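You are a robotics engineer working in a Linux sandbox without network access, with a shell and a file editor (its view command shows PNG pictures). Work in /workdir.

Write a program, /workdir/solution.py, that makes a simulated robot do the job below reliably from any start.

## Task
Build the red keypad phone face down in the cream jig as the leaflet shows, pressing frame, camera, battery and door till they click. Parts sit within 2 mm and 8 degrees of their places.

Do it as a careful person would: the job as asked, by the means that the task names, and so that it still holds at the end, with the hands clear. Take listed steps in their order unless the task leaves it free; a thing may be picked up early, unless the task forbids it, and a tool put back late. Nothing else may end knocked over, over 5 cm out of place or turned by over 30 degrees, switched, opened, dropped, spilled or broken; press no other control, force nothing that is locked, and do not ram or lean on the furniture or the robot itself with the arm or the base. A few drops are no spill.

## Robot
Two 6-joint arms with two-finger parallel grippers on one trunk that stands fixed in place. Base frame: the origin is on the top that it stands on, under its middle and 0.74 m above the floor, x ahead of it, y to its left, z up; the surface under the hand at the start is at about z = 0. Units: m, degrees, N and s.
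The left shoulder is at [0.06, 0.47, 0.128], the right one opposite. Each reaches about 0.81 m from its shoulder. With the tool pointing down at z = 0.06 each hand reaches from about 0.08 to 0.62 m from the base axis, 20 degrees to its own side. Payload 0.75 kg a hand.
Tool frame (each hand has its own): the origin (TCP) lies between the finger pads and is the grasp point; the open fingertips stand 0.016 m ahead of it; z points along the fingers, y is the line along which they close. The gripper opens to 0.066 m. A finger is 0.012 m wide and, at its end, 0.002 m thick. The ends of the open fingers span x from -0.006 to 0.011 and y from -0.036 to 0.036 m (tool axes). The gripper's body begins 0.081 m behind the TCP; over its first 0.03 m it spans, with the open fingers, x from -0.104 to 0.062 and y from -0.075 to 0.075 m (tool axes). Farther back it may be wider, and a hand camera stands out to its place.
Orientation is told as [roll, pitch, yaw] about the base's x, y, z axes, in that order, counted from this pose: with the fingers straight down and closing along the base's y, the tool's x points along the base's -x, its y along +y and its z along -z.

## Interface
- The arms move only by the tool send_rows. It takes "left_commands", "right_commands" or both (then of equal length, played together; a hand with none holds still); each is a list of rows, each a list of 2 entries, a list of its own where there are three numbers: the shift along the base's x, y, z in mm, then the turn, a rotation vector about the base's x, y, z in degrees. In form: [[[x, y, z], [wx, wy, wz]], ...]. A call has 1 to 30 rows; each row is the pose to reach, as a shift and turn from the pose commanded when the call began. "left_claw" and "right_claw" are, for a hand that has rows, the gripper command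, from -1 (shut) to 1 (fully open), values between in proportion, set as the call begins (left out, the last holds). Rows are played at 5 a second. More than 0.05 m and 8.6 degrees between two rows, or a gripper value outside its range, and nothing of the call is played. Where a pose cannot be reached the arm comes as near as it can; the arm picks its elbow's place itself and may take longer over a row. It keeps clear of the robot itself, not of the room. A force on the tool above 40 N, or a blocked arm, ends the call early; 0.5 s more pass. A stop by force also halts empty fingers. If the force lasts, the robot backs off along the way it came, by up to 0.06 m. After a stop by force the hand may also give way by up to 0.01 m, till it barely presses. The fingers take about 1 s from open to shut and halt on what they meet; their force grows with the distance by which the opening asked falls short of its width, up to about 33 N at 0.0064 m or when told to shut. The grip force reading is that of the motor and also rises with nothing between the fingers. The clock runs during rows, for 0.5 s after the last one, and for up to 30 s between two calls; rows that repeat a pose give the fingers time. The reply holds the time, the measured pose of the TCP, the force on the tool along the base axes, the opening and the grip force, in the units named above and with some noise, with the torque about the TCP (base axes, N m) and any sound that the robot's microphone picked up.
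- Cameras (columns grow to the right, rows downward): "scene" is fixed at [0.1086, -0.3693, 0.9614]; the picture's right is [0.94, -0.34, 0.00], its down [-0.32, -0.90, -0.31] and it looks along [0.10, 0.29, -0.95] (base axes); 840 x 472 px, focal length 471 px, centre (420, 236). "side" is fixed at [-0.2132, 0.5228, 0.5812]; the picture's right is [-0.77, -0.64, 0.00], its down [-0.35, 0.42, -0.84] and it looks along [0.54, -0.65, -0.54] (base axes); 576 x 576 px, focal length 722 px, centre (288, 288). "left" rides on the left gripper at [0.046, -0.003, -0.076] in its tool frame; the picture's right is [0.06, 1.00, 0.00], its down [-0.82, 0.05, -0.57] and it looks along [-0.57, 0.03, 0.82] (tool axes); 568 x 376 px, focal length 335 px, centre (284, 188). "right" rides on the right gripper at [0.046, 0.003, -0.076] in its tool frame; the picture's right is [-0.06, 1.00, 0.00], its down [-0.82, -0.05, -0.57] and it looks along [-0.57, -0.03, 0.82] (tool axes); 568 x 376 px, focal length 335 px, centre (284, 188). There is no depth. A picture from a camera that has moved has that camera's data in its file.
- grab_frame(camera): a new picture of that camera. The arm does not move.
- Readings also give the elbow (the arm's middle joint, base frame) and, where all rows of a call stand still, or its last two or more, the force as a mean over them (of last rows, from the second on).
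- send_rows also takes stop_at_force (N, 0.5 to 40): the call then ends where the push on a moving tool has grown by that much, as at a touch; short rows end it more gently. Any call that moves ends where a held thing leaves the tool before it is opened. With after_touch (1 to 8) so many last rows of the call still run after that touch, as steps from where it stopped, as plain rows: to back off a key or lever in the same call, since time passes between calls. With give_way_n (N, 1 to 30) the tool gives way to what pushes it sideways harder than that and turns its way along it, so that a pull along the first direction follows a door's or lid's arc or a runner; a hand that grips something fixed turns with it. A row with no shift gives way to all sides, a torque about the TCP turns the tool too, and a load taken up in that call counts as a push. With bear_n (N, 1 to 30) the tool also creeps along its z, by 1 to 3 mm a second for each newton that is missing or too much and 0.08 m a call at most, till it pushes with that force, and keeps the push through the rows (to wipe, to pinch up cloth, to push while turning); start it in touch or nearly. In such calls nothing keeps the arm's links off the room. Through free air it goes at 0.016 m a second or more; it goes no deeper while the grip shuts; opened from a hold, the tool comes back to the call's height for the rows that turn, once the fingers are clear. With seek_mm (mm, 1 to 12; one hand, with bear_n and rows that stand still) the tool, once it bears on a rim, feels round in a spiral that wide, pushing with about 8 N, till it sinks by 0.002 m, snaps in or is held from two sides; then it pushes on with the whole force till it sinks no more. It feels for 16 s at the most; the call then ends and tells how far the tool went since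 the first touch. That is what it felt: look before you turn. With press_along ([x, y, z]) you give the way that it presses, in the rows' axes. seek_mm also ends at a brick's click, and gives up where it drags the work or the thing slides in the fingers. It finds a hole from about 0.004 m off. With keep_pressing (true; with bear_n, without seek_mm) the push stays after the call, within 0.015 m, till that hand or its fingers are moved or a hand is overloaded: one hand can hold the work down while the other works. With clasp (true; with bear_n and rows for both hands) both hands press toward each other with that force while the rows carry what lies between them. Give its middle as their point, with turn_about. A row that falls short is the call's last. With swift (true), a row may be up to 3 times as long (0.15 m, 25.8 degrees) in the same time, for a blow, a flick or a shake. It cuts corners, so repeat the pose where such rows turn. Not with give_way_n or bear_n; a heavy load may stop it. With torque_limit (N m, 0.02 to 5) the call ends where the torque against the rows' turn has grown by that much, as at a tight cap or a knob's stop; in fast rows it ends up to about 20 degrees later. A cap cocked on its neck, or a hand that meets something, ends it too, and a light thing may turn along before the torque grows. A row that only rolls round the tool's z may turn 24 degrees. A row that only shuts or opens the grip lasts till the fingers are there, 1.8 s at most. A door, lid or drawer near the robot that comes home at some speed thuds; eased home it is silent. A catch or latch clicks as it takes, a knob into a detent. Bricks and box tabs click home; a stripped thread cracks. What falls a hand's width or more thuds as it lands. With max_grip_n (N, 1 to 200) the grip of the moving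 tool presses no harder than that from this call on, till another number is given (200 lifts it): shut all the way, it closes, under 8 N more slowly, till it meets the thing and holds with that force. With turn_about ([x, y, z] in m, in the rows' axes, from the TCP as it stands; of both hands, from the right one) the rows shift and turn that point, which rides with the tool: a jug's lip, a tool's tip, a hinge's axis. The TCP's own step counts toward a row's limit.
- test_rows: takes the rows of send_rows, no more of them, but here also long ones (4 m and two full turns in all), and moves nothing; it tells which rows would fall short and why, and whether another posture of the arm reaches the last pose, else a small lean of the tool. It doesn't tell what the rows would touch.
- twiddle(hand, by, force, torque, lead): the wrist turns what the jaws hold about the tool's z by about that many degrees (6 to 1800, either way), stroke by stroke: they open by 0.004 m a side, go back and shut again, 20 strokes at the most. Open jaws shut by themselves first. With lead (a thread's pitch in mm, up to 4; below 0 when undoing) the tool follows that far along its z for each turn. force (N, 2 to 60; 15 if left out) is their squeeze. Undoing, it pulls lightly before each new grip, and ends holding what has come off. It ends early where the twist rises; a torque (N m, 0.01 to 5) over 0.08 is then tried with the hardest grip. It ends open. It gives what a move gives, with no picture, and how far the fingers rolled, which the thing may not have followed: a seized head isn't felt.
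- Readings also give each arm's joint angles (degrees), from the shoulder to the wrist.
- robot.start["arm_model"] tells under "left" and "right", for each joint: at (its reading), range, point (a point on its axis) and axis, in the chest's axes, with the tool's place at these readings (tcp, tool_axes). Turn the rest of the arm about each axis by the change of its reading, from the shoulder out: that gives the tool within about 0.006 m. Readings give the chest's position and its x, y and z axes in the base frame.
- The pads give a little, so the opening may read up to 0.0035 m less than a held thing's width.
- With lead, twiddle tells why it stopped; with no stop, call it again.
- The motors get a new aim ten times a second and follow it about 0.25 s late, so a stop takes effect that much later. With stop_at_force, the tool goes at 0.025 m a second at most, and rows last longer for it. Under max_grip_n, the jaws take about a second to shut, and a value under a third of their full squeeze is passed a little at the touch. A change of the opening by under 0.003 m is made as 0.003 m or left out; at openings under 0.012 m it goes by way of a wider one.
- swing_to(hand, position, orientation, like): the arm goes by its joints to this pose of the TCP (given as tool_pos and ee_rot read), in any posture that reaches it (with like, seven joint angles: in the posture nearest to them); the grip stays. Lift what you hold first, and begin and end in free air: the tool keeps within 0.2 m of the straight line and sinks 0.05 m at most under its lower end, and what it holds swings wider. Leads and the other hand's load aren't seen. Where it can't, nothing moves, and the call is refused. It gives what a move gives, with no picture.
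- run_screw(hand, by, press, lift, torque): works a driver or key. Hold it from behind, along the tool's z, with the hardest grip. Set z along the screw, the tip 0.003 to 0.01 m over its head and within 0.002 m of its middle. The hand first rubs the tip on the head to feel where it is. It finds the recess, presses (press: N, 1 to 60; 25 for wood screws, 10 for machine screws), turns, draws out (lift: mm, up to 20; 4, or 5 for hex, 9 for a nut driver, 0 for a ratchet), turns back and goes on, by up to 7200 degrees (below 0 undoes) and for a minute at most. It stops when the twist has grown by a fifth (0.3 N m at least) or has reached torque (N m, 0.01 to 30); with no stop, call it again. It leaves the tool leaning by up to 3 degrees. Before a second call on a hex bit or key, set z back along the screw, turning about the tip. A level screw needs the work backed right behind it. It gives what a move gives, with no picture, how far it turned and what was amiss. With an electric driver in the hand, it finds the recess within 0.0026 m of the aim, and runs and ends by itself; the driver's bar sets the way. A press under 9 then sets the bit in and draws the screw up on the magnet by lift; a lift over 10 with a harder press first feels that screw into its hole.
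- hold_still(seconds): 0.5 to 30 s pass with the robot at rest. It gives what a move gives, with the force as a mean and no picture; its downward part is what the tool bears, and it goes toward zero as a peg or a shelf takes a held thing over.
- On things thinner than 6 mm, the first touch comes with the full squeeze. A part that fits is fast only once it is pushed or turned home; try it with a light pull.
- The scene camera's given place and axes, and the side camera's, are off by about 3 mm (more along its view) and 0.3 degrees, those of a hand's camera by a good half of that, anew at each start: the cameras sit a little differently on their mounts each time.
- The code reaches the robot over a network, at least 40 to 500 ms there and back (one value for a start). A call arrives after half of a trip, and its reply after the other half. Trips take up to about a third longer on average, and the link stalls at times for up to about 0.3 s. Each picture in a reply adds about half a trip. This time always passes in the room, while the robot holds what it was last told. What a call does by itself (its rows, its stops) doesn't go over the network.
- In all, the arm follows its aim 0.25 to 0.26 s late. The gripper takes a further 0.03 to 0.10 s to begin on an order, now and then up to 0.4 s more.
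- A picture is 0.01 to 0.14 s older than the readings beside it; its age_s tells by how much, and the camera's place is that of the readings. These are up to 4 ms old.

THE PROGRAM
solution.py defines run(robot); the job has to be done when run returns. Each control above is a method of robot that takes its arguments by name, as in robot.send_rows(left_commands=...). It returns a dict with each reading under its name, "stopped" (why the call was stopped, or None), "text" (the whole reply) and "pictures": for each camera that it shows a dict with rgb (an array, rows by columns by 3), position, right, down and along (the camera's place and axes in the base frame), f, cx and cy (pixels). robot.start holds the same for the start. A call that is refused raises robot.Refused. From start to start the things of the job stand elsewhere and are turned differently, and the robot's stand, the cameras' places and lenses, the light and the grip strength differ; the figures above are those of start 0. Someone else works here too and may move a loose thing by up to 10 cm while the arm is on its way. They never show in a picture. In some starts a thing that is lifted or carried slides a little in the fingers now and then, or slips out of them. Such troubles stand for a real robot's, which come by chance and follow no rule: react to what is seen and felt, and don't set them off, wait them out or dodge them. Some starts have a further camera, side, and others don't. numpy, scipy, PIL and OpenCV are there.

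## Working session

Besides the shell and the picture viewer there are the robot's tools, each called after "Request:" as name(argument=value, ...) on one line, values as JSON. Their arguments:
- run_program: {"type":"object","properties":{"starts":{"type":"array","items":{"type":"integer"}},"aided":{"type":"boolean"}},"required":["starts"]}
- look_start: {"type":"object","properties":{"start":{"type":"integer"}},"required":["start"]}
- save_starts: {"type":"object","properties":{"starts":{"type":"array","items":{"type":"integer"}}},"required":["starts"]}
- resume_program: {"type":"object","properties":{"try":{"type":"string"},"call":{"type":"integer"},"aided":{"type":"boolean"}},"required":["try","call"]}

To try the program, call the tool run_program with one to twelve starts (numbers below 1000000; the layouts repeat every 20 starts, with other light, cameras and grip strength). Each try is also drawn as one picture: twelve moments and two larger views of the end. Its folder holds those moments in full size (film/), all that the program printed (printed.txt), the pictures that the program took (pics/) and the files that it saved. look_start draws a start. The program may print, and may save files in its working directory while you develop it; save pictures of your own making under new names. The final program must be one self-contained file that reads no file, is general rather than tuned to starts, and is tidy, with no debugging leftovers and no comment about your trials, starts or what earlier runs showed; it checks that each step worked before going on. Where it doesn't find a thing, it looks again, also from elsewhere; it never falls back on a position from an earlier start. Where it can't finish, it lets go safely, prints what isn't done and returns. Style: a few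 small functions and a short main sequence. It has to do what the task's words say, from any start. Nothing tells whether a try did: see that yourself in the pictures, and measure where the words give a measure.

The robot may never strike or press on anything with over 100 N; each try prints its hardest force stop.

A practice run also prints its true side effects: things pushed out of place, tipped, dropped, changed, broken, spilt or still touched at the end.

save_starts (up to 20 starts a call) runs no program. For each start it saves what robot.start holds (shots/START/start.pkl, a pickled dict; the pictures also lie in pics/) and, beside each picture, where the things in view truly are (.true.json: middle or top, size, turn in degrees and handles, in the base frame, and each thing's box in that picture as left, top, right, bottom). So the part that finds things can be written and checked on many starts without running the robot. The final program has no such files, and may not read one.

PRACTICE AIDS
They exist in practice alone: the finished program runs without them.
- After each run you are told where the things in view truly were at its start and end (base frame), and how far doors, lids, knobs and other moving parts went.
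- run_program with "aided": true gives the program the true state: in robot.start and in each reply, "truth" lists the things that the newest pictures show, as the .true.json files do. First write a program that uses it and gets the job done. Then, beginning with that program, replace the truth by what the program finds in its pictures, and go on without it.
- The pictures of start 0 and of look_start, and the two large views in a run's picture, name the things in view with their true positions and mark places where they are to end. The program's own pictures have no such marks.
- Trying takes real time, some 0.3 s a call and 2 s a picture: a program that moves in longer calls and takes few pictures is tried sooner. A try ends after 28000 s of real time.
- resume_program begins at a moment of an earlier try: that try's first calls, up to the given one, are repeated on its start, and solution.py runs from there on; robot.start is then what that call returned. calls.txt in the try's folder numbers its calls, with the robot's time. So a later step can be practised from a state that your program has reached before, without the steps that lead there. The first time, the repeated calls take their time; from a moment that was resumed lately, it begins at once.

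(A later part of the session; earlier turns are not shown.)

```bash
cd /workdir; ls; wc -l src/*; cat src/e_task.py
```

```text
dev
pics
runs
shots
solution.py
src
src_old1
src_old2
src_old3
src_old4
src_old5
start0
  115 src/a_geo.py
  165 src/b_vision.py
  126 src/c_parts.py
  291 src/d_arm.py
  570 src/e_task.py
 1267 total


# ---------------------------------------------------------------- finding things

MIDDLE = flat(290, -40, 0, -90)
SPOTS = [flat(x, y) for x in (140, 270, 400) for y in range(-380, 300, 150)]
WIDE = [(0, 25), (0, 10), (0, -5), (40, 10), (-40, 10), (0, 45)]
OBLIQUE = [(0, -15), (90, 0, 25), (-90, 0, -25), (0, 40, 25), (0, 40, -25)]
JIG_VIEWS = [(180, 0, 0, 0), (150, 60, 0, 0), (150, -60, 0, 0), (220, 0, -22, 0), (170, 0, 0, 25),
             (170, 0, 0, -25), (150, 0, 22, 0), (140, 125, 5, 0), (140, -125, 5, 0), (135, 0, 0, 0)]


def level(T, z=None):
    return flat(T[0, 3], T[1, 3], T[2, 3] if z is None else z, heading(T))


def calibrate(arm, jig):
    """Learns the arm's and its camera's errors, and the jig's turn, from views of the jig and the fingers.
    Tells whether the jig was seen well enough."""
    angles, jigs, tips = [], [], []
    spread = np.r_[[4] * 6, [2] * 3, [.25] * 3, .5, .5, 8, 8, .3, .02, .02, 2]
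    arm.jig = jig.pose

    def predict(x):
        return [inv(arm.camera_at(q, x[:16])) @ jig.pose @ nudge((0, 0, *x[16:])) for q in angles] + \
               [inv(arm.mount @ nudge(x[6:12]))] * len(tips)

    for rank, stance in enumerate(JIG_VIEWS):
        goal = arm.vantage(arm.jig[:3, 3], *stance)
        if arm.joints(goal) is None or arm.intrusion(goal) or rank > 3 and not jigs:
            continue
        arm.travel(goal, OPEN)
        view = arm.look()
        tries = []
        for tilt in itertools.product((0, -4, 4), repeat=2):
            _, guess = search(view, jig.edges, arm.jig @ nudge((0, 0, 0, *tilt, 0)), 50, 24)
            tries.append(Sighting(view, jig.edges, guess, (9, 9, 9, 5, 5, 5), (9, 7, 5, 4, 3, 2, 1.5, 1.5)))
            if tries[-1].score > .85:
                break
        best = max(tries, key=lambda s: s.score)
        if best.score > .7 and best.shown > .4:
            angles.append(arm.q)
            jigs.append(best)
        tip = Sighting(view.bare, finger_edges(arm.opening), arm.hand, (3, 3, 3, .4, .4, .4), (12, 8, 5, 3, 2, 1.5))
        tips += [tip] if tip.score > .7 else []
        if jigs:
            x = adjust(jigs + tips, predict, spread)
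            arm.error, arm.jig = x[:16], jig.pose @ nudge((0, 0, *x[16:]))
    return len(jigs) >= 4


class Bench:
    """The two arms, the jig and the parts."""

    def __init__(self, robot):
        self.robot, self.arms, self.busy = robot, [Arm(robot, "left"), Arm(robot, "right")], None
        self.jig, self.parts = kit()
        self.held = self.taken = None    # the pose of a part in the hand, and the hand's when it took it
        self.misses = 0                  # how many grips in a row have failed
        self.plates = []                 # the poses of the two rests' base plates

    def use(self, arm):
        """Lets one arm work at a time."""
        if self.busy not in (None, arm):
            self.busy.park()
        self.busy = arm
        return arm

    def overview(self):
        self.use(None)
        return View(self.robot.grab_frame(camera="scene")["pictures"]["scene"])

    def survey(self):
        """Gives the jig and the parts a first place from the scene camera."""
        for arm in self.arms:
            arm.park()
        view = self.overview()
        small = [part for part in self.parts if part.post is not None]
        score, rest = search(view, np.vstack([moved(p.edges, p.post) for p in small]), raised(MIDDLE, REST), 340)
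        for part in small if score > .2 else []:
            part.pose = rest @ part.post
            view = view.without(part.corners(part.pose))
        for thing in [self.jig] + sorted(self.parts, key=lambda p: -p.size[0]):
            if thing.post is None:
                score, T = spot(view, thing, MIDDLE, 340)
                if score > .3:
                    thing.pose, view = T, view.without(thing.corners(T))
        for part, post in ((small[-1], small[-1].post), (self.parts[0], flat(-1, -80))):
            self.plates += [part.pose @ inv(post)] if part.pose is not None else []

    def find_jig(self):
        for lead in self.leads(self.jig):
            self.jig.pose = level(lead, JIG_TOP)
            if all(calibrate(self.use(arm), self.jig) for arm in self.arms[::-1]):
                return
        raise Trouble("the jig is not to be found")

    def nearest(self, T):
        return sorted(self.arms, key=lambda arm: norm(arm.points[0, :2] - T[:2, 3]))

    def view_of(self, T, distance, stances, arms=None):
        """A hand's view of a place, from the first stance that is in reach and clear of the room."""
        options = []
        for arm, (rank, stance) in itertools.product(arms or self.nearest(T)[:1], enumerate(stances)):
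            goal = cruising(arm.vantage(T[:3, 3], distance, *stance))
            if arm.joints(goal) is not None:
                options.append((arm.intrusion(goal) + rank, arm, goal))
        if not options:
            return None
        _, arm, goal = min(options, key=lambda option: option[0])
        self.use(arm).travel(goal, OPEN)
        return arm.look()

    def leads(self, part):
        """Poses at which a part may lie: where it was last seen, then the best of ever more views."""
        if part.pose is not None:
            yield part.pose
        known = [p.pose for p in self.parts[::-1] if p.pose is not None and not p.fitted and p.size[0] < 30]
        around = part.pose if part.pose is not None else known[0] if known else MIDDLE
        for place in [around, None] + sorted(SPOTS, key=lambda T: norm(gap(T, around)[:2])):
            if place is None:
                view, place, radius = self.overview(), MIDDLE, 340
            else:
                view, radius = self.view_of(place, 240, WIDE), 170
            for least in (.25, .3) if view else ():
                score, T = spot(view, part, flat(*place[:2, 3], 0, heading(around)), radius)
                if score > least:
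                    yield T
                view = view.without(part.corners(T))

    def ground(self, part, points):
        """The height of what is known to lie at these points, but for the part itself."""
        jig, others = (self.busy or self.arms[0]).jig, [p for p in self.parts if p is not part and not p.fitted]
        phone = self.parts[0].size + 8 * bool(part.click)
        boxes = [(jig, self.jig.size, JIG_TOP), (jig, phone, (jig @ part.built)[2, 3] + part.rim)]
        boxes += [(T, PLATE, PLATE[2]) for T in self.plates]
        boxes += [(p.pose, p.size, p.pose[2, 3] + p.size[2]) for p in others if p.pose is not None]
        boxes += [(p.first, .7 * p.size, p.first[2, 3]) for p in self.parts if p.first is not None]
        return np.max([top * covered(T, size, points) for T, size, top in boxes], 0)

    def grip_point(self, part, T):
        """Where along a part at T, and how high on it, the fingertips have the most room."""
        if part.propped(T):
            return 0, part.tips
        options = []
        for x in np.array([0, -.15, .15, -.3, .3]) * part.size[0] * (part.size[0] > 30):
            points = carry(T, [(x + dx, side * (part.size[1] / 2 + 3), 0) for dx in (-5, 5) for side in (-1, 1)])
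            tips = max(part.tips, np.max(self.ground(part, points) - points[:, 2]))
            options.append((tips + abs(x) / 15, x, min(tips, 4, max(part.tips, part.size[2] - 1.8))))
        return min(options)[1:]

    def grasp(self, part, T, favoured=None):
        """The best arm for a part at T and its hand's pose on the part, or twice None.

        A hand that leans outward keeps the elbow bent, where the arm is steadier."""
        seat, (x, tips), options = self.jig.pose @ part.built, self.grip_point(part, T), [(np.inf, None, None)]
        for arm, turn, lean in itertools.product(self.arms, (0, 180), range(-21, 22, 3)):
            hold = flat(x, 0, tips + TOE * abs(lean) * RAD, turn) @ nudge((0, 0, 0, 0, lean, 0))
            qs = [arm.joints(raised(end @ hold, 25)) for end in (T, seat)]
            if all(q is not None and q[2] > 30 for q in qs):
                strain = 200 / qs[0][2] + 500 / qs[1][2] + sum(abs(q[5]) / 40 + max(0, q[2] - 130) / 10 for q in qs)
                strain += .25 * abs(lean) + 2 * max(0, abs(lean) - 15) + arm.intrusion(T @ hold)
                options.append((strain - 20 * (arm is (favoured or part.taker)), arm, hold))
        return min(options, key=lambda option: option[0])[1:]

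    def examine(self, part, lead):
        """Looks at a lead from the side and from above.  Tells whether the two views agree on the part."""
        arm, hold = self.grasp(part, lead)
        if not arm:
            return False
        yaw = wrap(heading(lead @ hold) - arm.bearing(lead[:3, 3]))
        stances = [(yaw + k * np.sign(yaw), 0) for k in (-70, 70, -45, 45)] + OBLIQUE
        first = self.view_of(lead, 135, stances[part.looks % 9:] + stances[:part.looks % 9], [arm])
        part.looks += 1
        one = first and recognise(first, part, lead)
        if not one:
            return False
        part.pose = level(one.pose)
        other, hold = self.grasp(part, part.pose, arm)
        if other is not arm:
            return False
        above = raised(part.pose @ hold, max(18, CRUISE - 4 - part.pose[2, 3] - hold[2, 3]))
        if not arm.travel(above, min(OPEN, part.size[1] + 16)):
            return False
        arm.anchor()
        second = arm.look()
        two = recognise(second, part, one.pose)
        if not two:
            return False
        T, score = triangulate(part, [first, second], [one, two])
        sure = score >= (.6 if part.long else .5)
        askew = norm(T[2, :2]) > 4 * RAD and norm(T[2, :2] * part.size[:2]) > 1.2
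        part.pose = level(two.pose) if not sure else T if askew else level(T)
        return sure

    def locate(self, part):
        """Finds a part, and ends with the open hand over it."""
        for lead in self.leads(part):
            for _ in range(3):
                part.pose = lead
                if self.examine(part, lead):
                    return
                if part.pose is lead:
                    break
                lead = part.pose
        raise Trouble("the %s is not to be found" % part.name)

    def pick(self, part):
        """Grips a part and lifts it.  Beside one that lies on something, the fingertips first feel for that."""
        self.locate(part)
        if self.misses and not part.propped(part.pose):
            self.make_room(part)
            self.locate(part)
        arm, self.misses = self.busy, self.misses + 1
        for T in (part.pose, level(part.pose)):
            other, hold = self.grasp(part, T, arm)
            if other is arm:
                break
        else:
            raise Setback("it lies out of this hand's reach")
        goal, overturned = T @ hold, part.taker and part.overturned(arm.look(), part.pose)
        if not part.propped(T):
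            arm.fingers(part.size[1] + 7)
            arm.settle(goal @ flat(z=part.size[2] + 1 - hold[2, 3]), part.size[0], .8, 1)
        if part.propped(T) or self.grip_point(part, T)[1] > .5:
            arm.settle(goal, part.size[0], .8, .45, tries=24 if part.propped(T) else 8)
        else:
            arm.bear(arm.joints(goal), (0, 0, -2))
            arm.bear(arm.q, (0, 0, -.7), rows=3)
        if local_gap(arm.hand, part.pose)[2] > part.size[2] + .5 or norm(gap(arm.hand, goal)[:2]) > 3:
            raise Setback("the fingers do not get round it")
        for grip in (part.grip, part.grip + 4):
            if arm.opening > part.size[1] + .5:
                arm.fingers(0, max_grip_n=grip)
        self.held, self.taken = inv(arm.hand) @ part.pose, arm.hand
        if not self.holds(part):
            raise Setback("the fingers missed it")
        self.held, self.misses = pose(self.held[:3, 3] * (1, 0, 1), squared(self.held)), 0
        if not part.taker:
            part.first, part.taker = part.pose, arm
        arm.lift(12)
        if not self.holds(part):
            raise Setback("it slipped")
        if overturned:
            self.turn_over(part)
            raise Setback("it lay upside down")

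    def turn_over(self, part):
        """Turns a card over in two tilts, held by its ends: from its post to lean on that, and on past upright."""
        arm, length = self.busy, part.size[0]
        self.put_down(min((part.first @ flat(yaw=turn) @ inv(self.held) for turn in (0, 180)),
                          key=lambda T: abs(wrap(heading(T) - heading(arm.hand)))))
        part.pose = part.first
        middle = post = min((part.first @ flat(yaw=turn) for turn in (90, -90)), key=lambda T: abs(heading(T)))
        for taking, giving, beside in ((-40, 34, 4.8), (-25, 30, 22)):
            goal = middle @ nudge((0, 0, 0, 0, taking, 0)) @ flat(z=-2.5)
            arm.travel(raised(goal, 14), length + 10)
            arm.settle(goal, length, .6, .5)
            arm.fingers(0, max_grip_n=part.grip)
            arm.lift(16)
            goal = post @ nudge((beside, 0, -1, 0, giving, 0)) @ flat(z=-2.5)
            arm.travel(raised(goal, 14))
            arm.settle(raised(goal, 8), length, .5, 1.5)
            arm.bear(arm.joints(goal), (0, 0, -1.5))
            arm.bear(arm.q, (0, 0, -.3), rows=3)
            middle = pose(carry(arm.hand, (0, 0, 2.5)), post[:3, :3])
            arm.fingers(length + 10)
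            arm.lift(16)

    def touch(self, part, T, margin):
        """Sets the shut fingertips lightly on the middle of a part at T.  Gives the hand's pose for that."""
        arm = self.busy
        arm.fingers(0)
        goal = pose(carry(T, (0, 0, part.top)), arm.hand[:3, :3])
        goal = raised(goal, min(TOE, part.size[0] / 4) * abs(goal[2, 0]))
        arm.travel(raised(goal, 9 + margin))
        arm.settle(raised(goal, 3.5 + margin), 0, .8, 1.2)
        arm.bear(arm.joints(goal), (0, 0, -3))
        return goal

    def way_out(self, part, spared):
        """The shift that takes a part, without climbing, off some points and to even ground with room to grip."""
        arm, room = self.busy, np.vstack([part.patch(margin, .6) for margin in (0, 6, 12, 18)])
        options = []
        for yaw in heading(part.pose) + np.arange(0, 360, 15):
            ways = np.outer(np.arange(0, 101, 5), flat(yaw=yaw)[:3, 0])
            under = self.ground(part, part.patch() + ways[:, None])
            climbs = np.cumsum(np.maximum(0, np.diff(under, axis=0, prepend=under[:1])).mean(1))
            for way, heights, climb in list(zip(ways, under, climbs))[3::2]:
                T, uneven = flat(*way) @ part.pose, np.r_[heights, self.ground(part, room + way)] - heights.min()
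                cost = 60 * abs(uneven).mean() + 150 * climb + 10 * covered(T, part.size, spared).sum()
                cost += norm(way) / 5 + norm(gap(T, arm.jig)[:2]) / 5 + arm.intrusion(flat(*way) @ arm.hand)
                options.append((cost, way))
        return min(options, key=lambda option: option[0])[1]

    def shove(self, part, spared=np.zeros((0, 3))):
        """Draws a part toward free ground under the shut fingertips."""
        arm = self.busy
        self.touch(part, part.pose, 2)
        arm.drag(self.way_out(part, spared)[:2], REST)
        part.pose = flat(*arm.hand[:2, 3], min(part.pose[2, 3], arm.hand[2, 3] - part.top), heading(part.pose))
        arm.bear(arm.q, (0, 0, 0))
        arm.lift()

    def make_room(self, part):
        """For a part that the fingers could not get at: by turns, draws a loose part beside it away, or itself."""
        arm, above, room = self.busy, self.busy.hand, part.patch(30)
        view, crowding = self.view_of(part.pose, 220, WIDE, [arm]), []
        arm.travel(above)
        for other in self.parts if view else ():
            if other is not part and not other.fitted and other.pose is not None and not other.propped(other.pose):
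                seen = recognise(view.without(part.corners(part.pose)), other, other.pose)
                other.pose = level(seen.pose) if seen else other.pose
                buried = covered(part.pose, part.size + 16, other.pose[:3, 3])
                crowding += [other] if seen and covered(other.pose, other.size, room).any() and not buried else []
        if crowding and self.misses % 2:
            self.shove(crowding[0], room)
        else:
            self.shove(part)

    def holds(self, part):
        return self.held is not None and -3 < self.busy.opening - part.size[1] < .5

    def seat(self, view, part):
        """A part's seat, from what a view shows of the jig and of the large parts that are in it."""
        arm, fitted = self.busy, [p for p in self.parts if p.fitted]
        jig, spread, seen = arm.jig, (.7, .7, .4, .2, .2, .25), {}
        for rank, thing in enumerate([self.jig] + fitted):
            if thing.long:
                free = view.without(*(p.corners(jig @ p.built) for p in fitted[rank:]))
                sighting = Sighting(free, thing.edges, jig @ thing.built, spread, (6, 4, 3, 2, 1.5, 1.5)[2 * bool(rank):])
                if not rank or sighting.shown > .1 and sighting.score > .6:
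                    seen[thing], jig = sighting, jig if rank else sighting.pose
        offsets = {thing: thing.offset for thing in seen if thing.base}

        def predict(x):
            for (thing, offset), (dx, dy, yaw) in zip(offsets.items(), x[6:].reshape(-1, 3)):
                thing.offset = offset @ flat(dx, dy, 0, yaw)
            return [inv(view.pose) @ arm.jig @ nudge(x) @ thing.built for thing in seen]

        slack = np.repeat([.25 if thing.base is self.jig else .15 for thing in offsets], 3)
        x = adjust(seen.values(), predict, np.r_[spread, slack])
        return view.pose @ predict(x)[0] @ part.base.built @ part.seat

    def over(self, part, seat):
        """The hand's pose that holds a part, as level as the arm can, just clear of its seat's rim."""
        for tilt in sorted(range(-20, 21), key=abs):
            T = seat @ nudge((0, 0, 0, 0, tilt, 0)) @ inv(self.held)
            T = raised(T, part.rim + max(part.size[0] / 2 * abs(tilt) * RAD, seat[2, 3] - lowest(T)))
            q = self.busy.joints(raised(T, 10))
            if q is not None and q[2] > 30:
                return T
        raise Trouble("the %s cannot be held over its seat" % part.name)

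    def aim(self, part):
        """From one picture: the hand's pose for letting go of a part, as that now sits in the fingers."""
        arm = self.busy
        view = arm.look()
        seen = in_hand(view, part, arm.hand @ self.held)
        if seen.score < .35:
            raise Setback("it is not to be seen between the fingers")
        self.held = inv(arm.hand) @ seen.pose
        return self.over(part, self.seat(view.without(part.corners(seen.pose)), part))

    def place(self, part):
        """Brings a part over its seat, by as many looks as it takes, and lets it in."""
        arm, length = self.busy, part.size[0] * bool(part.period)
        arm.travel(raised(self.over(part, arm.jig @ part.base.built @ part.seat), 10))
        goal = self.aim(part)
        for _ in range(8):
            if not arm.near(goal, length, 1.5, 3, sag=4):
                if gap(arm.hand, goal)[2] < 3:
                    arm.lift(5)
                arm.settle(raised(goal, 3), length, 1, 1.5)
            arm.settle(goal, length, .3, 1, sag=4, tries=12)
            goal = self.aim(part)
            if arm.clicks or arm.near(goal, length, .4, 1.3, sag=4):
                part.pose, self.held = level(arm.hand @ self.held), None
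                arm.fingers(part.size[1] + 5)
                return arm.lift()
        raise Setback("the hand does not come to rest over the seat")

    def inspect(self, part):
        """Looks at a part's seat with the hand upright.  Gives the seat, and how far the part lies off it."""
        arm = self.busy
        seat = arm.jig @ part.base.built @ part.seat
        stances = [flat(*carry(seat, (0, 0, 27)), heading(arm.hand)) @ nudge((0, 0, 0, 0, lean, 0))
                   for lean in sorted(range(-15, 16, 3), key=abs)]
        goal = next((T for T in stances if (q := arm.joints(T)) is not None and q[2] > 35), arm.hand)
        if norm(gap(goal, arm.hand)[:3]) > 8 or norm(gap(goal, arm.hand)[3:]) > 2:
            arm.travel(goal)
        arm.fingers(OPEN)
        view = arm.look()
        seat = self.seat(view.without(part.corners(seat)), part)
        due = raised(seat, 0 if arm.clicks else part.click)
        guesses = due, part.match(view, due, 8, 16)[1]
        seen = max((Sighting(view, part.edges, T, (2, 2, .5, 1.5, 1.5, 4), (6, 4, 3, 2, 1.5)) for T in guesses),
                   key=lambda sighting: merit(view, part, sighting))
        if merit(view, part, seen) < .35 or part.overturned(view, seen.pose):
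            return seat, np.inf
        miss = abs(local_gap(seen.pose, due))
        part.pose, part.offset = level(seen.pose), level(inv(seat) @ seen.pose, 0)
        return seat, max(miss[0], miss[1] + part.size[0] / 2 * RAD * miss[5] * bool(part.period), miss[2] - 1.2)

    def press(self, part, seat, astray):
        """Presses on a part with the shut fingertips, till it clicks if it should, and tells how high it stands.
        One that lies astray is first drawn to its seat under a light touch."""
        arm, clicks = self.busy, self.busy.clicks
        goal = self.touch(part, seat @ part.offset, 2 * astray)
        if astray:
            arm.drag(gap(seat, seat @ part.offset)[:2], 1.2)
        q = arm.q if astray else arm.joints(goal)
        for force in range(8, 32, 4):
            if not part.click or arm.clicks > clicks or gap(arm.hand, goal)[2] > part.click + 1.2:
                break
            arm.bear(q, (0, 0, -force))
        height = gap(arm.hand, goal)[2]
        arm.bear(arm.q, (0, 0, 0))
        arm.lift()
        return height

    def home(self, part):
        """Works a part that lies on or close to its seat into it.  Tells whether it clicked, or else is right in."""
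        arm = self.busy
        seat, miss = self.inspect(part)
        astray = miss > (1.5 if part.click else .9)
        for allowed in (1.4, 1.4, 1.6, 1.6, 2, 2):
            if miss > 4.5 and not arm.clicks:
                break
            height = self.press(part, seat, astray and not arm.clicks)
            seat, miss = self.inspect(part)
            if arm.clicks if part.click else not astray and miss + max(height, 0) < allowed:
                return True
            astray = not astray
        return False

    def put_down(self, goal):
        """Lets go of what the hand holds, with the hand at that pose."""
        arm = self.busy
        arm.travel(raised(goal, 8))
        arm.settle(raised(goal, 1), 0, 1, 1, tries=8)
        self.held = None
        arm.fingers(arm.opening + 8)
        arm.lift()

    def recover(self, part):
        """Gets the hand clear after a setback, and notes where a part that left it should be."""
        arm = self.busy
        if self.held is not None and ("left the tool" in (arm.reply["stopped"] or "") or not self.holds(part)):
            part.pose, self.held = level(arm.hand @ self.held, min(REST, arm.hand[2, 3])), None
            arm.fingers(min(OPEN, max(arm.opening, part.size[1]) + 6))
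        arm.lift(max(3, CRUISE + 10 - arm.hand[2, 3]))
        arm.anchor()

    def fit(self, part):
        """Picks a part, places it, presses it home and checks it; after a setback, goes on from how things stand.
        A part that was fitted before is only looked at, if it still lies right."""
        placed, failed = part.fitted, False
        for arm in self.arms:
            arm.clicks = 0
        for attempt in range(16):
            try:
                if failed and self.busy:
                    self.recover(part)
                    placed = self.held is None and norm(gap(part.pose, self.busy.jig @ part.built)[:2]) < 5
                if part.fitted and self.inspect(part)[1] < 1.4:
                    return
                part.fitted = failed = False
                if self.held is not None and attempt % 3 == 2:
                    self.put_down(self.taken)
                if not placed:
                    if self.held is None:
                        self.pick(part)
                    self.place(part)
                if self.home(part):
                    part.fitted = True
                    return
                placed, part.offset = False, np.eye(4)
            except (Setback, self.robot.Refused) as setback:
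                print("Setback with the %s: %s" % (part.name, setback))
                failed = True
        raise Trouble("the %s does not go in" % part.name)

    def leave(self):
        """Lets go of what is held and takes the hand out of the way."""
        if self.held is not None:
            self.put_down(self.taken)
        self.use(None)


def squared(held):
    """The turn of a thing in the hand once the flat fingers have set its sides true."""
    side = np.array([0, np.sign(held[1, 1]), 0])
    along = held[:3, 0] * (1, 0, 1) / norm(held[::2, 0][:2])
    return np.c_[along, side, np.cross(along, side)]


def spot(view, thing, near, radius):
    """The best match of a thing in a wide view, on a rest or on the table."""
    return max((thing.match(view, level(near, z), radius) for z in (REST, TABLE)), key=lambda match: match[0])


def merit(view, part, seen):
    """How well a sighting bears out a part's edges and its colour."""
    spots, shown = view.pixels(carry(seen.seen, part.spots)), min(1, seen.shown / (.5 if part.size[0] > 100 else .8))
    return seen.score * shown * likeness(view, spots[None], part.colour).mean()


def recognise(view, part, near):
    """The best sighting of a part close to a pose, level or leaning, or None."""
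    def attempt(T, reach, turn, tilt, doubt):
        guess = part.match(view, T, reach, turn)[1]
        seen = Sighting(view, part.edges, guess, (3, 3, 2 + tilt / 2, tilt, tilt, 4), (6, 4, 3, 2, 1.5, 1.5))
        return max(best, (merit(view, part, seen) - doubt, seen), key=lambda pair: pair[0])

    best = -1, None
    best = attempt(near, 15, 30, 1, 0)
    for z in (near[2, 3], REST, TABLE, 8, 24):
        if best[0] < .85:
            best = attempt(level(near, z), 45, 360, 1, .05)
    for step, reach, turn in ((24, 25, 360), (12, 10, 24)):
        around = level(near) if turn == 360 else best[1].pose
        for tilt in itertools.product((-step, 0, step), repeat=2):
            if best[0] < .8:
                best = attempt(around @ nudge((0, 0, 0, *tilt, 0)), reach, turn, 6, .05)
    return best[1] if best[0] >= .5 else None


def triangulate(part, views, sightings):
    """A part's pose as the second of two views has it, and the worse view's merit for that.
    The first view may be a little displaced, as the arm is not quite where it reads."""
    T = sightings[1].pose

    def predict(x):
        return inv(views[0].pose) @ flat(*x[6:]) @ T @ nudge(x), inv(views[1].pose) @ T @ nudge(x)

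    for _ in range(2):
        x = adjust(sightings, predict, (20, 20, 20, 5, 5, 10, .6, .6, .6))
        poses = [view.pose @ seen for view, seen in zip(views, predict(x))]
        sightings = [Sighting(view, part.edges, guess, (.5, .5, .5, 1, 1, 1)) for view, guess in zip(views, poses)]
        T = poses[1]
    agree = norm(x[6:]) < 3.5 and all(norm(gap(seen.pose, guess)[:3]) < 1.2 for seen, guess in zip(sightings, poses))
    return T, agree * min(merit(view, part, seen) for view, seen in zip(views, sightings))


def in_hand(view, part, guess):
    """A part's sighting between the fingers, where it may have slid along them or swung."""
    seen = Sighting(view, part.marks, guess, (1.5, .15, .3, .4, 1.5 if part.long else .2, .4), (6, 4, 3, 2, 1.5, 1.5))
    if seen.score < .8:
        spread, tilts = ((2, .2, 1.2, .5, 3, .6), range(-12, 13, 4)) if part.long else ((2, .2, .3, .4, .2, .4), [0])
        slid = max((Sighting(view, part.marks, guess @ nudge((x, 0, 0, 0, tilt, 0)), spread)
                    for x in range(-8, 9, 2) for tilt in tilts), key=lambda sighting: sighting.score)
        if slid.score > seen.score + .15:
            return slid
    return seen


def run(robot):
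    bench, troubles = Bench(robot), (Trouble, Setback, robot.Refused)
    try:
        bench.survey()
        bench.find_jig()
        for part in bench.parts:
            for step in (*part.hides, part):
                bench.fit(step)
        print("The phone is built.")
    except troubles as trouble:
        print("Stopped: %s.  Not fitted: %s." % (trouble, ", ".join(p.name for p in bench.parts if not p.fitted)))
    with contextlib.suppress(*troubles):
        bench.leave()
```

```bash
cd /workdir; cat src/a_geo.py src/b_vision.py src/c_parts.py
```

```text
"""Builds the keypad phone in its jig.  Lengths are in mm, poses are 4 x 4 matrices."""
import contextlib
import copy
import functools
import itertools

import cv2
import numpy as np
from scipy.spatial.transform import Rotation

RAD = np.pi / 180


class Trouble(Exception):
    """A step that could not be done."""


class Setback(Exception):
    """Something went amiss that another attempt may mend."""


# ---------------------------------------------------------------- poses

def pose(place=(0, 0, 0), turn=np.eye(3)):
    T = np.eye(4)
    T[:3, :3], T[:3, 3] = turn, place
    return T


def flat(x=0, y=0, z=0, yaw=0):
    c, s = np.cos(yaw * RAD), np.sin(yaw * RAD)
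    return pose((x, y, z), [[c, -s, 0], [s, c, 0], [0, 0, 1]])


def nudge(v):
    """Pose from a shift and a rotation vector in degrees."""
    return pose(v[:3], cv2.Rodrigues(np.array(v[3:6], float) * RAD)[0])


def gap(A, B):
    """Shift and rotation vector in degrees that lead from pose B to pose A."""
    turn = Rotation.from_matrix(A[:3, :3] @ B[:3, :3].T).as_rotvec(degrees=True)
    return np.r_[A[:3, 3] - B[:3, 3], turn]


def inv(T):
    return pose(-T[:3, 3] @ T[:3, :3], T[:3, :3].T)


def carry(T, points):
    return np.asarray(points, float) @ T[:3, :3].T + T[:3, 3]


def covered(T, size, points):
    """Which of the points lie over or under a box of that size at T."""
    return np.all(abs(carry(inv(T), points)[..., :2]) < size[:2] / 2 + 1, -1)


def heading(T):
    return np.arctan2(T[1, 0], T[0, 0]) / RAD


def raised(T, by):
    return flat(z=by) @ T


def wrap(angle, period=360):
    return (angle + period / 2) % period - period / 2


def norm(v):
    return np.linalg.norm(v, axis=-1)


# ---------------------------------------------------------------- edges of things
# An edge sample is a row: point, height of the point when its side faces the camera,
# direction along the edge (counter-clockwise), and the colour change from inside to outside.

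LIGHTER, DARKER = (1, 1, 1), (-1, -1, -1)
FROM_RED, TO_RED, FROM_GOLD, FROM_BLUE = (-1, 1, .3), (1, -.5, -.5), (-.6, -1, .6), (1, .3, -.6)


def samples(points, directions, change, foot=None):
    change = np.tile(np.array(change) / norm(change), (len(points), 1))
    low = points[:, 2] if foot is None else np.full(len(points), foot)
    return np.c_[points, low, directions / norm(directions)[:, None], change]


def line(a, b, change, foot=None, count=None):
    a, b = np.array(a, float), np.array(b, float)
    count = count or max(2, round(norm(b - a) / 1.6))
    steps = (np.arange(count)[:, None] + .5) / count
    return samples(a + (b - a) * steps, np.tile(b - a, (count, 1)), change, foot)


def disc(x, y, z, radius, change, foot=None, count=16):
    a = (np.arange(count) + .5) * 2 * np.pi / count
    c, s = np.cos(a), np.sin(a)
    return samples(np.c_[x + radius * c, y + radius * s, z + 0 * a], np.c_[-s, c, 0 * a], change, foot)


def panel(x, y, z, length, width, change, corner=.6, foot=None):
    a, b, c = length / 2, width / 2, corner
    sides = [((c - a, -b), (a - c, -b)), ((a, c - b), (a, b - c)), ((a - c, b), (c - a, b)), ((-a, b - c), (-a, c - b))]
    rows = [line((x + p[0], y + p[1], z), (x + q[0], y + q[1], z), change, foot) for p, q in sides]
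    if corner > 3:
        ring = disc(x, y, z, corner, change, foot)
        ring[:, :2] += np.sign(ring[:, :2] - (x, y)) * (a - c, b - c)
        rows.append(ring)
    return np.vstack(rows)


def moved(edges, T):
    points = carry(T, edges[:, :3])
    return np.c_[points, edges[:, 3] + points[:, 2] - edges[:, 2], edges[:, 4:7] @ T[:3, :3].T, edges[:, 7:]]


# ---------------------------------------------------------------- seeing

def camera_pose(picture):
    axes = np.transpose([picture["right"], picture["down"], picture["along"]])
    return pose(1000 * np.array(picture["position"]), Rotation.from_matrix(axes).as_matrix())


class View:
    """A picture, the pose of its camera, and the pixels in which nothing is in the way."""

    def __init__(self, picture):
        self.image = cv2.GaussianBlur(np.asarray(picture["rgb"], "f4") / 255, (0, 0), .5)
        self.focal, self.centre = picture["f"], np.array([picture["cx"], picture["cy"]]) - .5
        self.pose = camera_pose(picture)
        self.clear = np.zeros(self.image.shape[:2], "f4")
        self.clear[3:-3, 3:-3] = 1

    def pixels(self, seen):
        """Pixels of points that are given in the camera's axes."""
        return seen[..., :2] / np.maximum(seen[..., 2:], 1) * self.focal + self.centre

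    def without(self, *bodies):
        """This view, blind to what lies behind convex bodies given by their corners."""
        view = copy.copy(self)
        view.clear = self.clear.copy()
        for corners in bodies:
            outline = cv2.convexHull(np.int32(np.round(self.pixels(carry(inv(self.pose), corners)))))
            cv2.fillConvexPoly(view.clear, outline, 0)
            cv2.polylines(view.clear, [outline], True, 0, 5)
        return view


def lookup(image, pixels, how=cv2.INTER_CUBIC):
    return cv2.remap(image, np.float32(pixels), None, how)


def facing(edges, eye):
    """The edge points as they show from a place: a side that faces it shows its foot."""
    near = (eye[0] - edges[:, 0]) * edges[:, 5] > (eye[1] - edges[:, 1]) * edges[:, 4]
    return np.c_[edges[:, :2], np.where(near, edges[:, 3], edges[:, 2])]


def trace(view, edges, T, reach):
    """Looks across each edge of a thing at T, in the camera's axes, for its colour change.

    Gives the offsets in pixels, their slopes with the thing's pose, and which are shown and found."""
    points = facing(edges, inv(T)[:3, 3])
    seen = carry(T, points)
    at = view.pixels(seen)
    along = view.pixels(carry(T, points + .1 * edges[:, 4:7])) - at
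    along /= norm(along)[:, None] + 1e-9
    across = along[:, ::-1] * (-1, 1)
    steps = np.arange(-reach - 1, reach + 1.01, .25)
    strip = at[:, None] + across[:, None] * steps[:, None]
    colours = sum(lookup(view.image, strip + k * along[:, None]) for k in (-.8, 0, .8)) / 3
    level = np.einsum("nsc,nc->ns", colours, edges[:, 7:])
    rise = level[:, 4:] - level[:, :-4]
    a, b, c, steps = rise[:, :-2], rise[:, 1:-1], rise[:, 2:], steps[3:-3]
    merit = b * (b >= a) * (b > c) * np.exp(-(steps / reach) ** 2)
    best = np.arange(len(edges)), merit.argmax(1)
    offset = steps[best[1]] + np.clip((a - c)[best] / (2 * (a - 2 * b + c)[best] - 1e-9), -.5, .5) / 4
    shown = (lookup(view.clear, at[None], cv2.INTER_LINEAR)[0] > .99) & (seen[:, 2] > 20)
    slope = np.c_[across * view.focal, -np.sum(across * (at - view.centre), 1)] / seen[:, 2:] @ T[:3, :3]
    faint = np.clip(.05 * colours.mean((1, 2)), .006, .015)
    burnt = np.einsum("nsc,nc->ns", colours > .97, edges[:, 7:] ** 2)
    inside, outside = (burnt[best[0], np.clip(best[1] + k, 0, len(steps) + 5)] for k in (-2, 8))
    bloom, slope = .8 * (inside - outside), np.c_[slope, np.cross(points, slope) * RAD]    # glare swells a face
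    blur = 1 + .6 * abs(bloom)
    return (offset - bloom) / blur, slope / blur[:, None], shown, shown & (merit[best] > faint)


def local_gap(A, B):
    return gap(inv(B) @ A, np.eye(4))


class Sighting:
    """The pose of a thing in one view, fitted to its edges from a guess with a known spread."""

    def __init__(self, view, edges, guess, spread, reaches=(4, 3, 2, 1.5, 1.5)):
        start = T = inv(view.pose) @ guess
        prior = np.diag(1. / np.square(spread))
        for reach in reaches:
            offset, slope, shown, found = trace(view, edges, T, reach)
            step = np.zeros(6)
            for _ in range(5):
                weight = found / (1 + ((offset - slope @ step) / max(.5, .3 * reach)) ** 2) ** 2 * 4
                firm, pull = slope.T * weight @ slope, slope.T * weight @ offset
                step = np.linalg.solve(firm + prior, pull - prior @ local_gap(T, start))
            T = T @ nudge(step)
        self.seen, self.pose = T, view.pose @ T
        self.shown = shown.mean()
        self.score = np.sum(found & (abs(offset - slope @ step) < .7)) / max(shown.sum(), 16)
        ray = inv(T)[:3, 3] / np.ptp(edges[:, :2], axis=0).max()
        doubt = np.diag([.13, .13, .13, .08, .08, .04]) ** 2
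        doubt[:3, :3] += np.outer(ray, ray) * .2 ** 2
        soften = np.linalg.inv(np.eye(6) + firm @ doubt)
        self.firm, self.pull = soften @ firm, soften @ (pull - firm @ step)


def adjust(sightings, predict, spread):
    """The unknowns, each about 0 within its spread, with which predict() best gives the sightings."""
    def misses(x):
        return np.array([local_gap(T, s.seen) for T, s in zip(predict(x), sightings)])

    x, prior = np.zeros(len(spread)), np.diag(1. / np.square(spread))
    for _ in range(4):
        miss = misses(x)
        slopes = np.stack([(misses(x + d) - miss) / .01 for d in .01 * np.eye(len(x))], -1)
        firm = prior + sum(J.T @ s.firm @ J for J, s in zip(slopes, sightings))
        pull = sum(J.T @ (s.pull - s.firm @ m) for J, m, s in zip(slopes, miss, sightings))
        x = x + np.linalg.solve(firm, pull - prior @ x)
    return x


def likeness(view, pixels, colour):
    """1 at the pixels that are hidden or may show that colour in some light or under a sheen, less at the others."""
    due, shown = np.float32(np.log(np.add(colour, .04))), lookup(view.image, pixels, cv2.INTER_LINEAR)
    like = shown.max(-1) > .8
    for sheen in (0, np.maximum(0, shown.min(-1, keepdims=True) - min(colour))):
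        off = np.log(shown - sheen + .04) - due
        bright = off.mean(-1, keepdims=True)
        like |= (abs(bright[..., 0]) < .9) & (norm(off - bright) < .15 + .35 * norm(due - due.mean()))
    return .2 + .8 * np.maximum(like, 1 - lookup(view.clear, pixels, cv2.INTER_LINEAR))


def search(view, edges, near, radius, sweep=360, spots=None, colour=None):
    """Slides and turns a thing's edges, and spots of its colour, over the plane of the pose near.
    Gives the best score and pose."""
    size, level = norm(edges[:, :2]).max(), np.median(edges[:, 2])
    eye = (inv(near) @ view.pose)[:3, 3]
    cell = max(norm(eye) / view.focal, size / 45, radius / 250)
    count, rim = int(radius / cell), int(1.3 * size / cell) + 4
    axis = cell * np.arange(-count - rim, count + rim + 1)
    ground = np.stack([*np.meshgrid(axis, axis), np.full((len(axis),) * 2, level)], -1)
    at = view.pixels(carry(inv(view.pose) @ near, ground))
    blur = .5 * cell * view.focal / norm(eye)
    plan, clear = lookup(cv2.GaussianBlur(view.image, (0, 0), blur), at), lookup(view.clear, at, cv2.INTER_LINEAR)

    @functools.cache
    def response(change, way):
        shade = plan @ np.float32(change)
        gx, gy = cv2.Sobel(shade, -1, 1, 0, scale=1 / 8), cv2.Sobel(shade, -1, 0, 1, scale=1 / 8)
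        steep = np.hypot(gx, gy) + 1e-6
        agree = (gx * float(np.cos(way * np.pi / 8)) + gy * float(np.sin(way * np.pi / 8))) / steep
        return cv2.GaussianBlur(agree * agree * agree * steep / (steep + .015) * clear, (0, 0), .6)

    def window(image, point):
        u, v = np.int32(np.clip(np.round(point[:2] / cell), -rim, rim)) + rim
        return image[v:v + 2 * count + 1, u:u + 2 * count + 1]

    edges, like, best = edges[::len(edges) // 250 + 1], colour and likeness(view, at, colour), (-1, near)
    turns = int(sweep * RAD * size / cell / 1.5) + 1
    for yaw in sweep * ((np.arange(turns) + .5) / turns - .5):
        points = carry(flat(yaw=yaw), facing(edges, carry(flat(yaw=-yaw), eye)))
        points += (eye - points) * (level - points[:, 2:]) / (eye[2] - points[:, 2:])
        ways = np.round((np.arctan2(-edges[:, 4], edges[:, 5]) + yaw * RAD) * 8 / np.pi) % 16
        total = sum(window(response(tuple(c), way), point) for point, way, c in zip(points, ways, edges[:, 7:]))
        if colour:
            total *= sum(window(like, point) for point in carry(flat(yaw=yaw), spots)) / len(spots)
        _, top, _, (u, v) = cv2.minMaxLoc(total / len(edges))
        if top > best[0]:
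            best = top, near @ flat(cell * (u - count), cell * (v - count), 0, yaw)
    return best


# ---------------------------------------------------------------- the kit
# A thing's origin is the middle of its underside (the jig's: of its top); x points to the phone's top end.

REST, TABLE, JIG_TOP, PLATE = 16, 0, 12, np.array([150, 220, 7])


class Thing:
    def __init__(self, name, size, colour, edges, period=360):
        """The colour is that of its spots; the period is the turn after which it looks the same."""
        self.name, self.size, self.colour, self.period = name, np.array(size, float), colour, period
        self.edges, self.long = np.vstack(edges), size[0] > 20
        self.marks = self.edges if self.long else np.vstack(edges[1:])    # edges that show against any ground
        grid = itertools.product((-1, 0, 1), (-1, 1) if size[0] > 100 else (-1, -.45, .45, 1), [1])
        self.spots = np.array(list(grid)) * self.size * ((.38, .38, 1) if size[1] > 20 else (.11, .11, 1))
        self.base, self.fitted, self.offset = None, False, np.eye(4)      # the offset is its pose on its seat
        self.pose = self.first = None    # where it was last seen, and where it was first taken from
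        self.looks = 0                   # how often it was looked for
        self.post = None                 # its place on the small parts' rest
        self.hides = ()                  # the loose parts that it covers
        self.stripe = None               # how far from its middle a blue stripe marks its top
        self.taker = None                # the arm that first took it

    @property
    def built(self):
        """Its pose on the jig."""
        return self.base.built @ self.seat @ self.offset if self.base else np.eye(4)

    def corners(self, T):
        return carry(T, np.array(list(itertools.product((-.5, .5), (-.5, .5), (0, 1)))) * self.size)

    def patch(self, margin=0, share=1):
        """Points spread over a share of its length, and over its width and a margin on either side."""
        grid = np.array([(x * share, y, 0) for x in np.linspace(-.5, .5, 9) for y in np.linspace(-.5, .5, 5)])
        return carry(self.pose, grid * (self.size + (0, 2 * margin, 0)))

    def propped(self, T):
        """Whether at T it lies on its own post."""
        return T[2, 3] > REST - 2.5 and (self.first is None or norm(gap(T, self.first)[:2]) < 4)

    def overturned(self, view, T):
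        """Whether a view shows its stripe at neither end."""
        if self.stripe is None:
            return False
        spots = carry(inv(view.pose) @ T, [(x * self.stripe, y, 0) for x in (-1, 1) for y in (-4, 0, 4)])
        red, _, blue = lookup(view.image, view.pixels(spots)[None])[0].T
        return not np.any(blue > red + .02)

    def match(self, view, near, radius, sweep=360):
        return search(view, self.edges, near, radius, min(sweep, self.period), self.spots, self.colour)

    def goes(self, base, seat, rim, tips, top, grip=9, click=0):
        """Its seat on another thing, and the height over it at which all is clear of the seat's rim and
        catches; how high on it the fingertips hold it, and how hard; how high its middle is, where they
        press it; and how far it stands proud till it is clicked in."""
        self.base, self.seat, self.rim, self.click = base, flat(*seat), rim, click
        self.tips, self.top, self.grip = tips, top, grip
        return self


def board_outline(z=1):
    corners = [(-44, -21.4), (47.5, -21.4), (47.5, -16), (53, -16), (53, 16), (47.5, 16), (47.5, 21.4),
               (-44, 21.4), (-44, 16), (-53, 16), (-53, -16), (-44, -16)]
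    return [line((*a, z), (*b, z), (1, -1, .45), 0) for a, b in zip(corners, corners[1:] + corners[:1])]


def kit():
    """The jig, and the parts in the leaflet's order."""
    three, gold_edge = (-1, 0, 1), (-1, -.8, -.2)
    pale, gold, yellow = (.6, .61, .59), (.5, .42, .22), (.65, .55, .14)
    jig = Thing("jig", (146, 70, 4), None, [
        panel(0, 0, 0, 146, 70, (-1, -.6, -.3), 5.2),
        *(disc(67.5 * i, 29 * j, 1, 2.85, (1, 0, -1), count=12) for i in (-1, 1) for j in (-1, 1))], 180)
    housing = Thing("front housing", (112, 48, 5), (.3, .11, .1), [
        panel(0, 0, 4.2, 111.8, 47.9, FROM_RED, 5.5, 1.5), panel(21.9, 0, 2.2, 37.9, 30.9, TO_RED),
        *(panel(7.7 * i - 37.6, 11.35 * j + .15, 2.2, 6.25, 10, TO_RED, 1.5) for i in range(5) for j in three)])
    display = Thing("display", (41, 34, 2.7), pale, [
        panel(0, 0, 2.8, 41, 34, DARKER, 1.5, .3), line((-19, -9, 2.8), (-9, -9, 2.8), (0, .5, 1)),
        line((-7.85, -8, 2.8), (-7.85, 8, 2.8), (0, .5, 1)), line((-9, 9, 2.8), (-19, 9, 2.8), (0, .5, 1))])
    keymat = Thing("keymat", (40, 36.2, 2.7), pale, [
        panel(0, 0, 2.5, 40.2, 36.3, DARKER, 2), disc(14.65, 0, 2.95, 5, (1, 1, .5)),
        *(disc(7.7 * i - 15.65, 11.35 * j, 3.05, 1.3, LIGHTER, count=6) for i in range(4) for j in three)])
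    microphone = Thing("microphone", (8, 8, 3), gold, [
        panel(0, 0, 2.85, 8, 8, FROM_BLUE, 1.2, .55), disc(0, 0, 3.2, 2.2, (-1, -.2, 1))], 90)
    earpiece = Thing("earpiece", (7, 12, 3), gold, [
        panel(0, 0, 2.7, 7, 12, (1, .7, .3), 1.2, .45), panel(0, 0, 3.2, 4.7, 8.35, gold_edge, .3)], 180)
    board = Thing("circuit board", (106, 42.8, 2.4), (.25, .37, .28), [
        *board_outline(), panel(22.2, 0, 2.4, 28.15, 38.25, DARKER), panel(-19, 0, 1.9, 14, 16, (0, 1, 0), foot=1),
        panel(-49.5, 0, 2.6, 6.05, 8.1, DARKER)])
    frame = Thing("middle frame", (112, 48, 7), (.17, .17, .18), [
        panel(0, 0, 6.05, 111.8, 47.7, LIGHTER, 5.5, .3), panel(0, 0, 7.5, 29.7, 19.7, DARKER, 2),
        *(panel(3 * i - 5, 2.53 * j, 6.25, 3.3, 1.5, gold_edge, .3) for i in (-1, 1) for j in three),
        *(disc(26.4, 9.45 + 3.5 * j, 9.3, 1, gold_edge, count=4) for j in three)])
    camera = Thing("camera", (9, 9, 5), (.17, .21, .35), [
        panel(0, 0, 3.9, 9, 9, (.6, 1, -.5), .8, .5), disc(0, 0, 6, 1.76, (.5, .2, -1), count=24)], 90)
    motor = Thing("vibration motor", (10, 10, 3), yellow, [
        disc(0, 0, 2.85, 4.93, (-.5, -.8, -1), count=20), disc(0, 0, 3.2, 3.32, (-.2, 0, 1))], 0)
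    speaker = Thing("loudspeaker", (17.8, 17.8, 4.5), pale, [
        disc(0, 0, 3.5, 8.95, (1, .7, .3), .75, 28), disc(0, 0, 4.6, 6, DARKER, count=24)], 0)
    sim = Thing("SIM card", (25, 15, .8), yellow, [
        panel(0, 0, .8, 25, 15, FROM_GOLD, 2.9, 0), panel(-8.56, 0, .8, 5, 13, FROM_BLUE)])
    battery = Thing("battery", (53, 34, 4.6), pale, [
        panel(-2.35, 0, 4.5, 48.45, 34, DARKER), line((26.5, -16, 4.5), (26.5, 3, 4.5), (1, .6, 0), 0),
        *(panel(25, 9.5 + 3.5 * j, 5, 3.25, 2.35, gold_edge, .4) for j in three)])
    door = Thing("battery door", (112, 48, 8), (.48, .21, .19), [
        panel(0, 0, 7.25, 111.45, 47.45, FROM_RED, 5.5, -.3), disc(42, 0, 8.4, 5, (0, -1, -1)),
        disc(42, 0, 8.4, 3.65, LIGHTER), *(panel(3 * i - 46.33, -8.9, 8.1, 1.4, 12, TO_RED, .3) for i in range(5))])
    for part, post in ((earpiece, (-50, -82)), (microphone, (0, -82)), (camera, (50, -82)), (speaker, (-50, -8)),
                       (motor, (5, -8)), (sim, (55, -8)), (battery, (0, 70))):
        part.post = flat(*post)
    board.hides, door.hides, sim.stripe = (display, keymat, microphone), (motor, speaker), 8.5
    return jig, [
        housing.goes(jig, (0, 0, 0), rim=4, tips=.3, top=4.2, grip=14),
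        display.goes(housing, (22, 0, 1.85), rim=2.9, tips=-.9, top=3.3),
        keymat.goes(housing, (-22, 0, 1.75), rim=3, tips=-.6, top=3.5, grip=6),
        microphone.goes(housing, (-49, 0, 1.7), rim=3, tips=-.9, top=3.5),
        earpiece.goes(housing, (49, 0, 1.7), rim=3, tips=-.9, top=3.5),
        board.goes(housing, (0, 0, 5.9), rim=2, tips=-1.1, top=1),
        frame.goes(housing, (0, 0, 4), rim=7, tips=1.8, top=6, grip=16, click=1),
        camera.goes(frame, (42, 0, 6), rim=3, tips=-.9, top=6, click=2),
        motor.goes(frame, (-41, 12, 6), rim=3, tips=-.7, top=3),
        speaker.goes(frame, (-41, -9, 6), rim=3, tips=-.5, top=4.6),
        sim.goes(frame, (0, 0, 5.9), rim=2.2, tips=-1.1, top=.6, grip=5),
        battery.goes(frame, (0, 0, 7.4), rim=7, tips=-.6, top=4.6, grip=14, click=1.2),
        door.goes(frame, (0, 0, 6), rim=7, tips=1.5, top=7.5, grip=14, click=2)]
```

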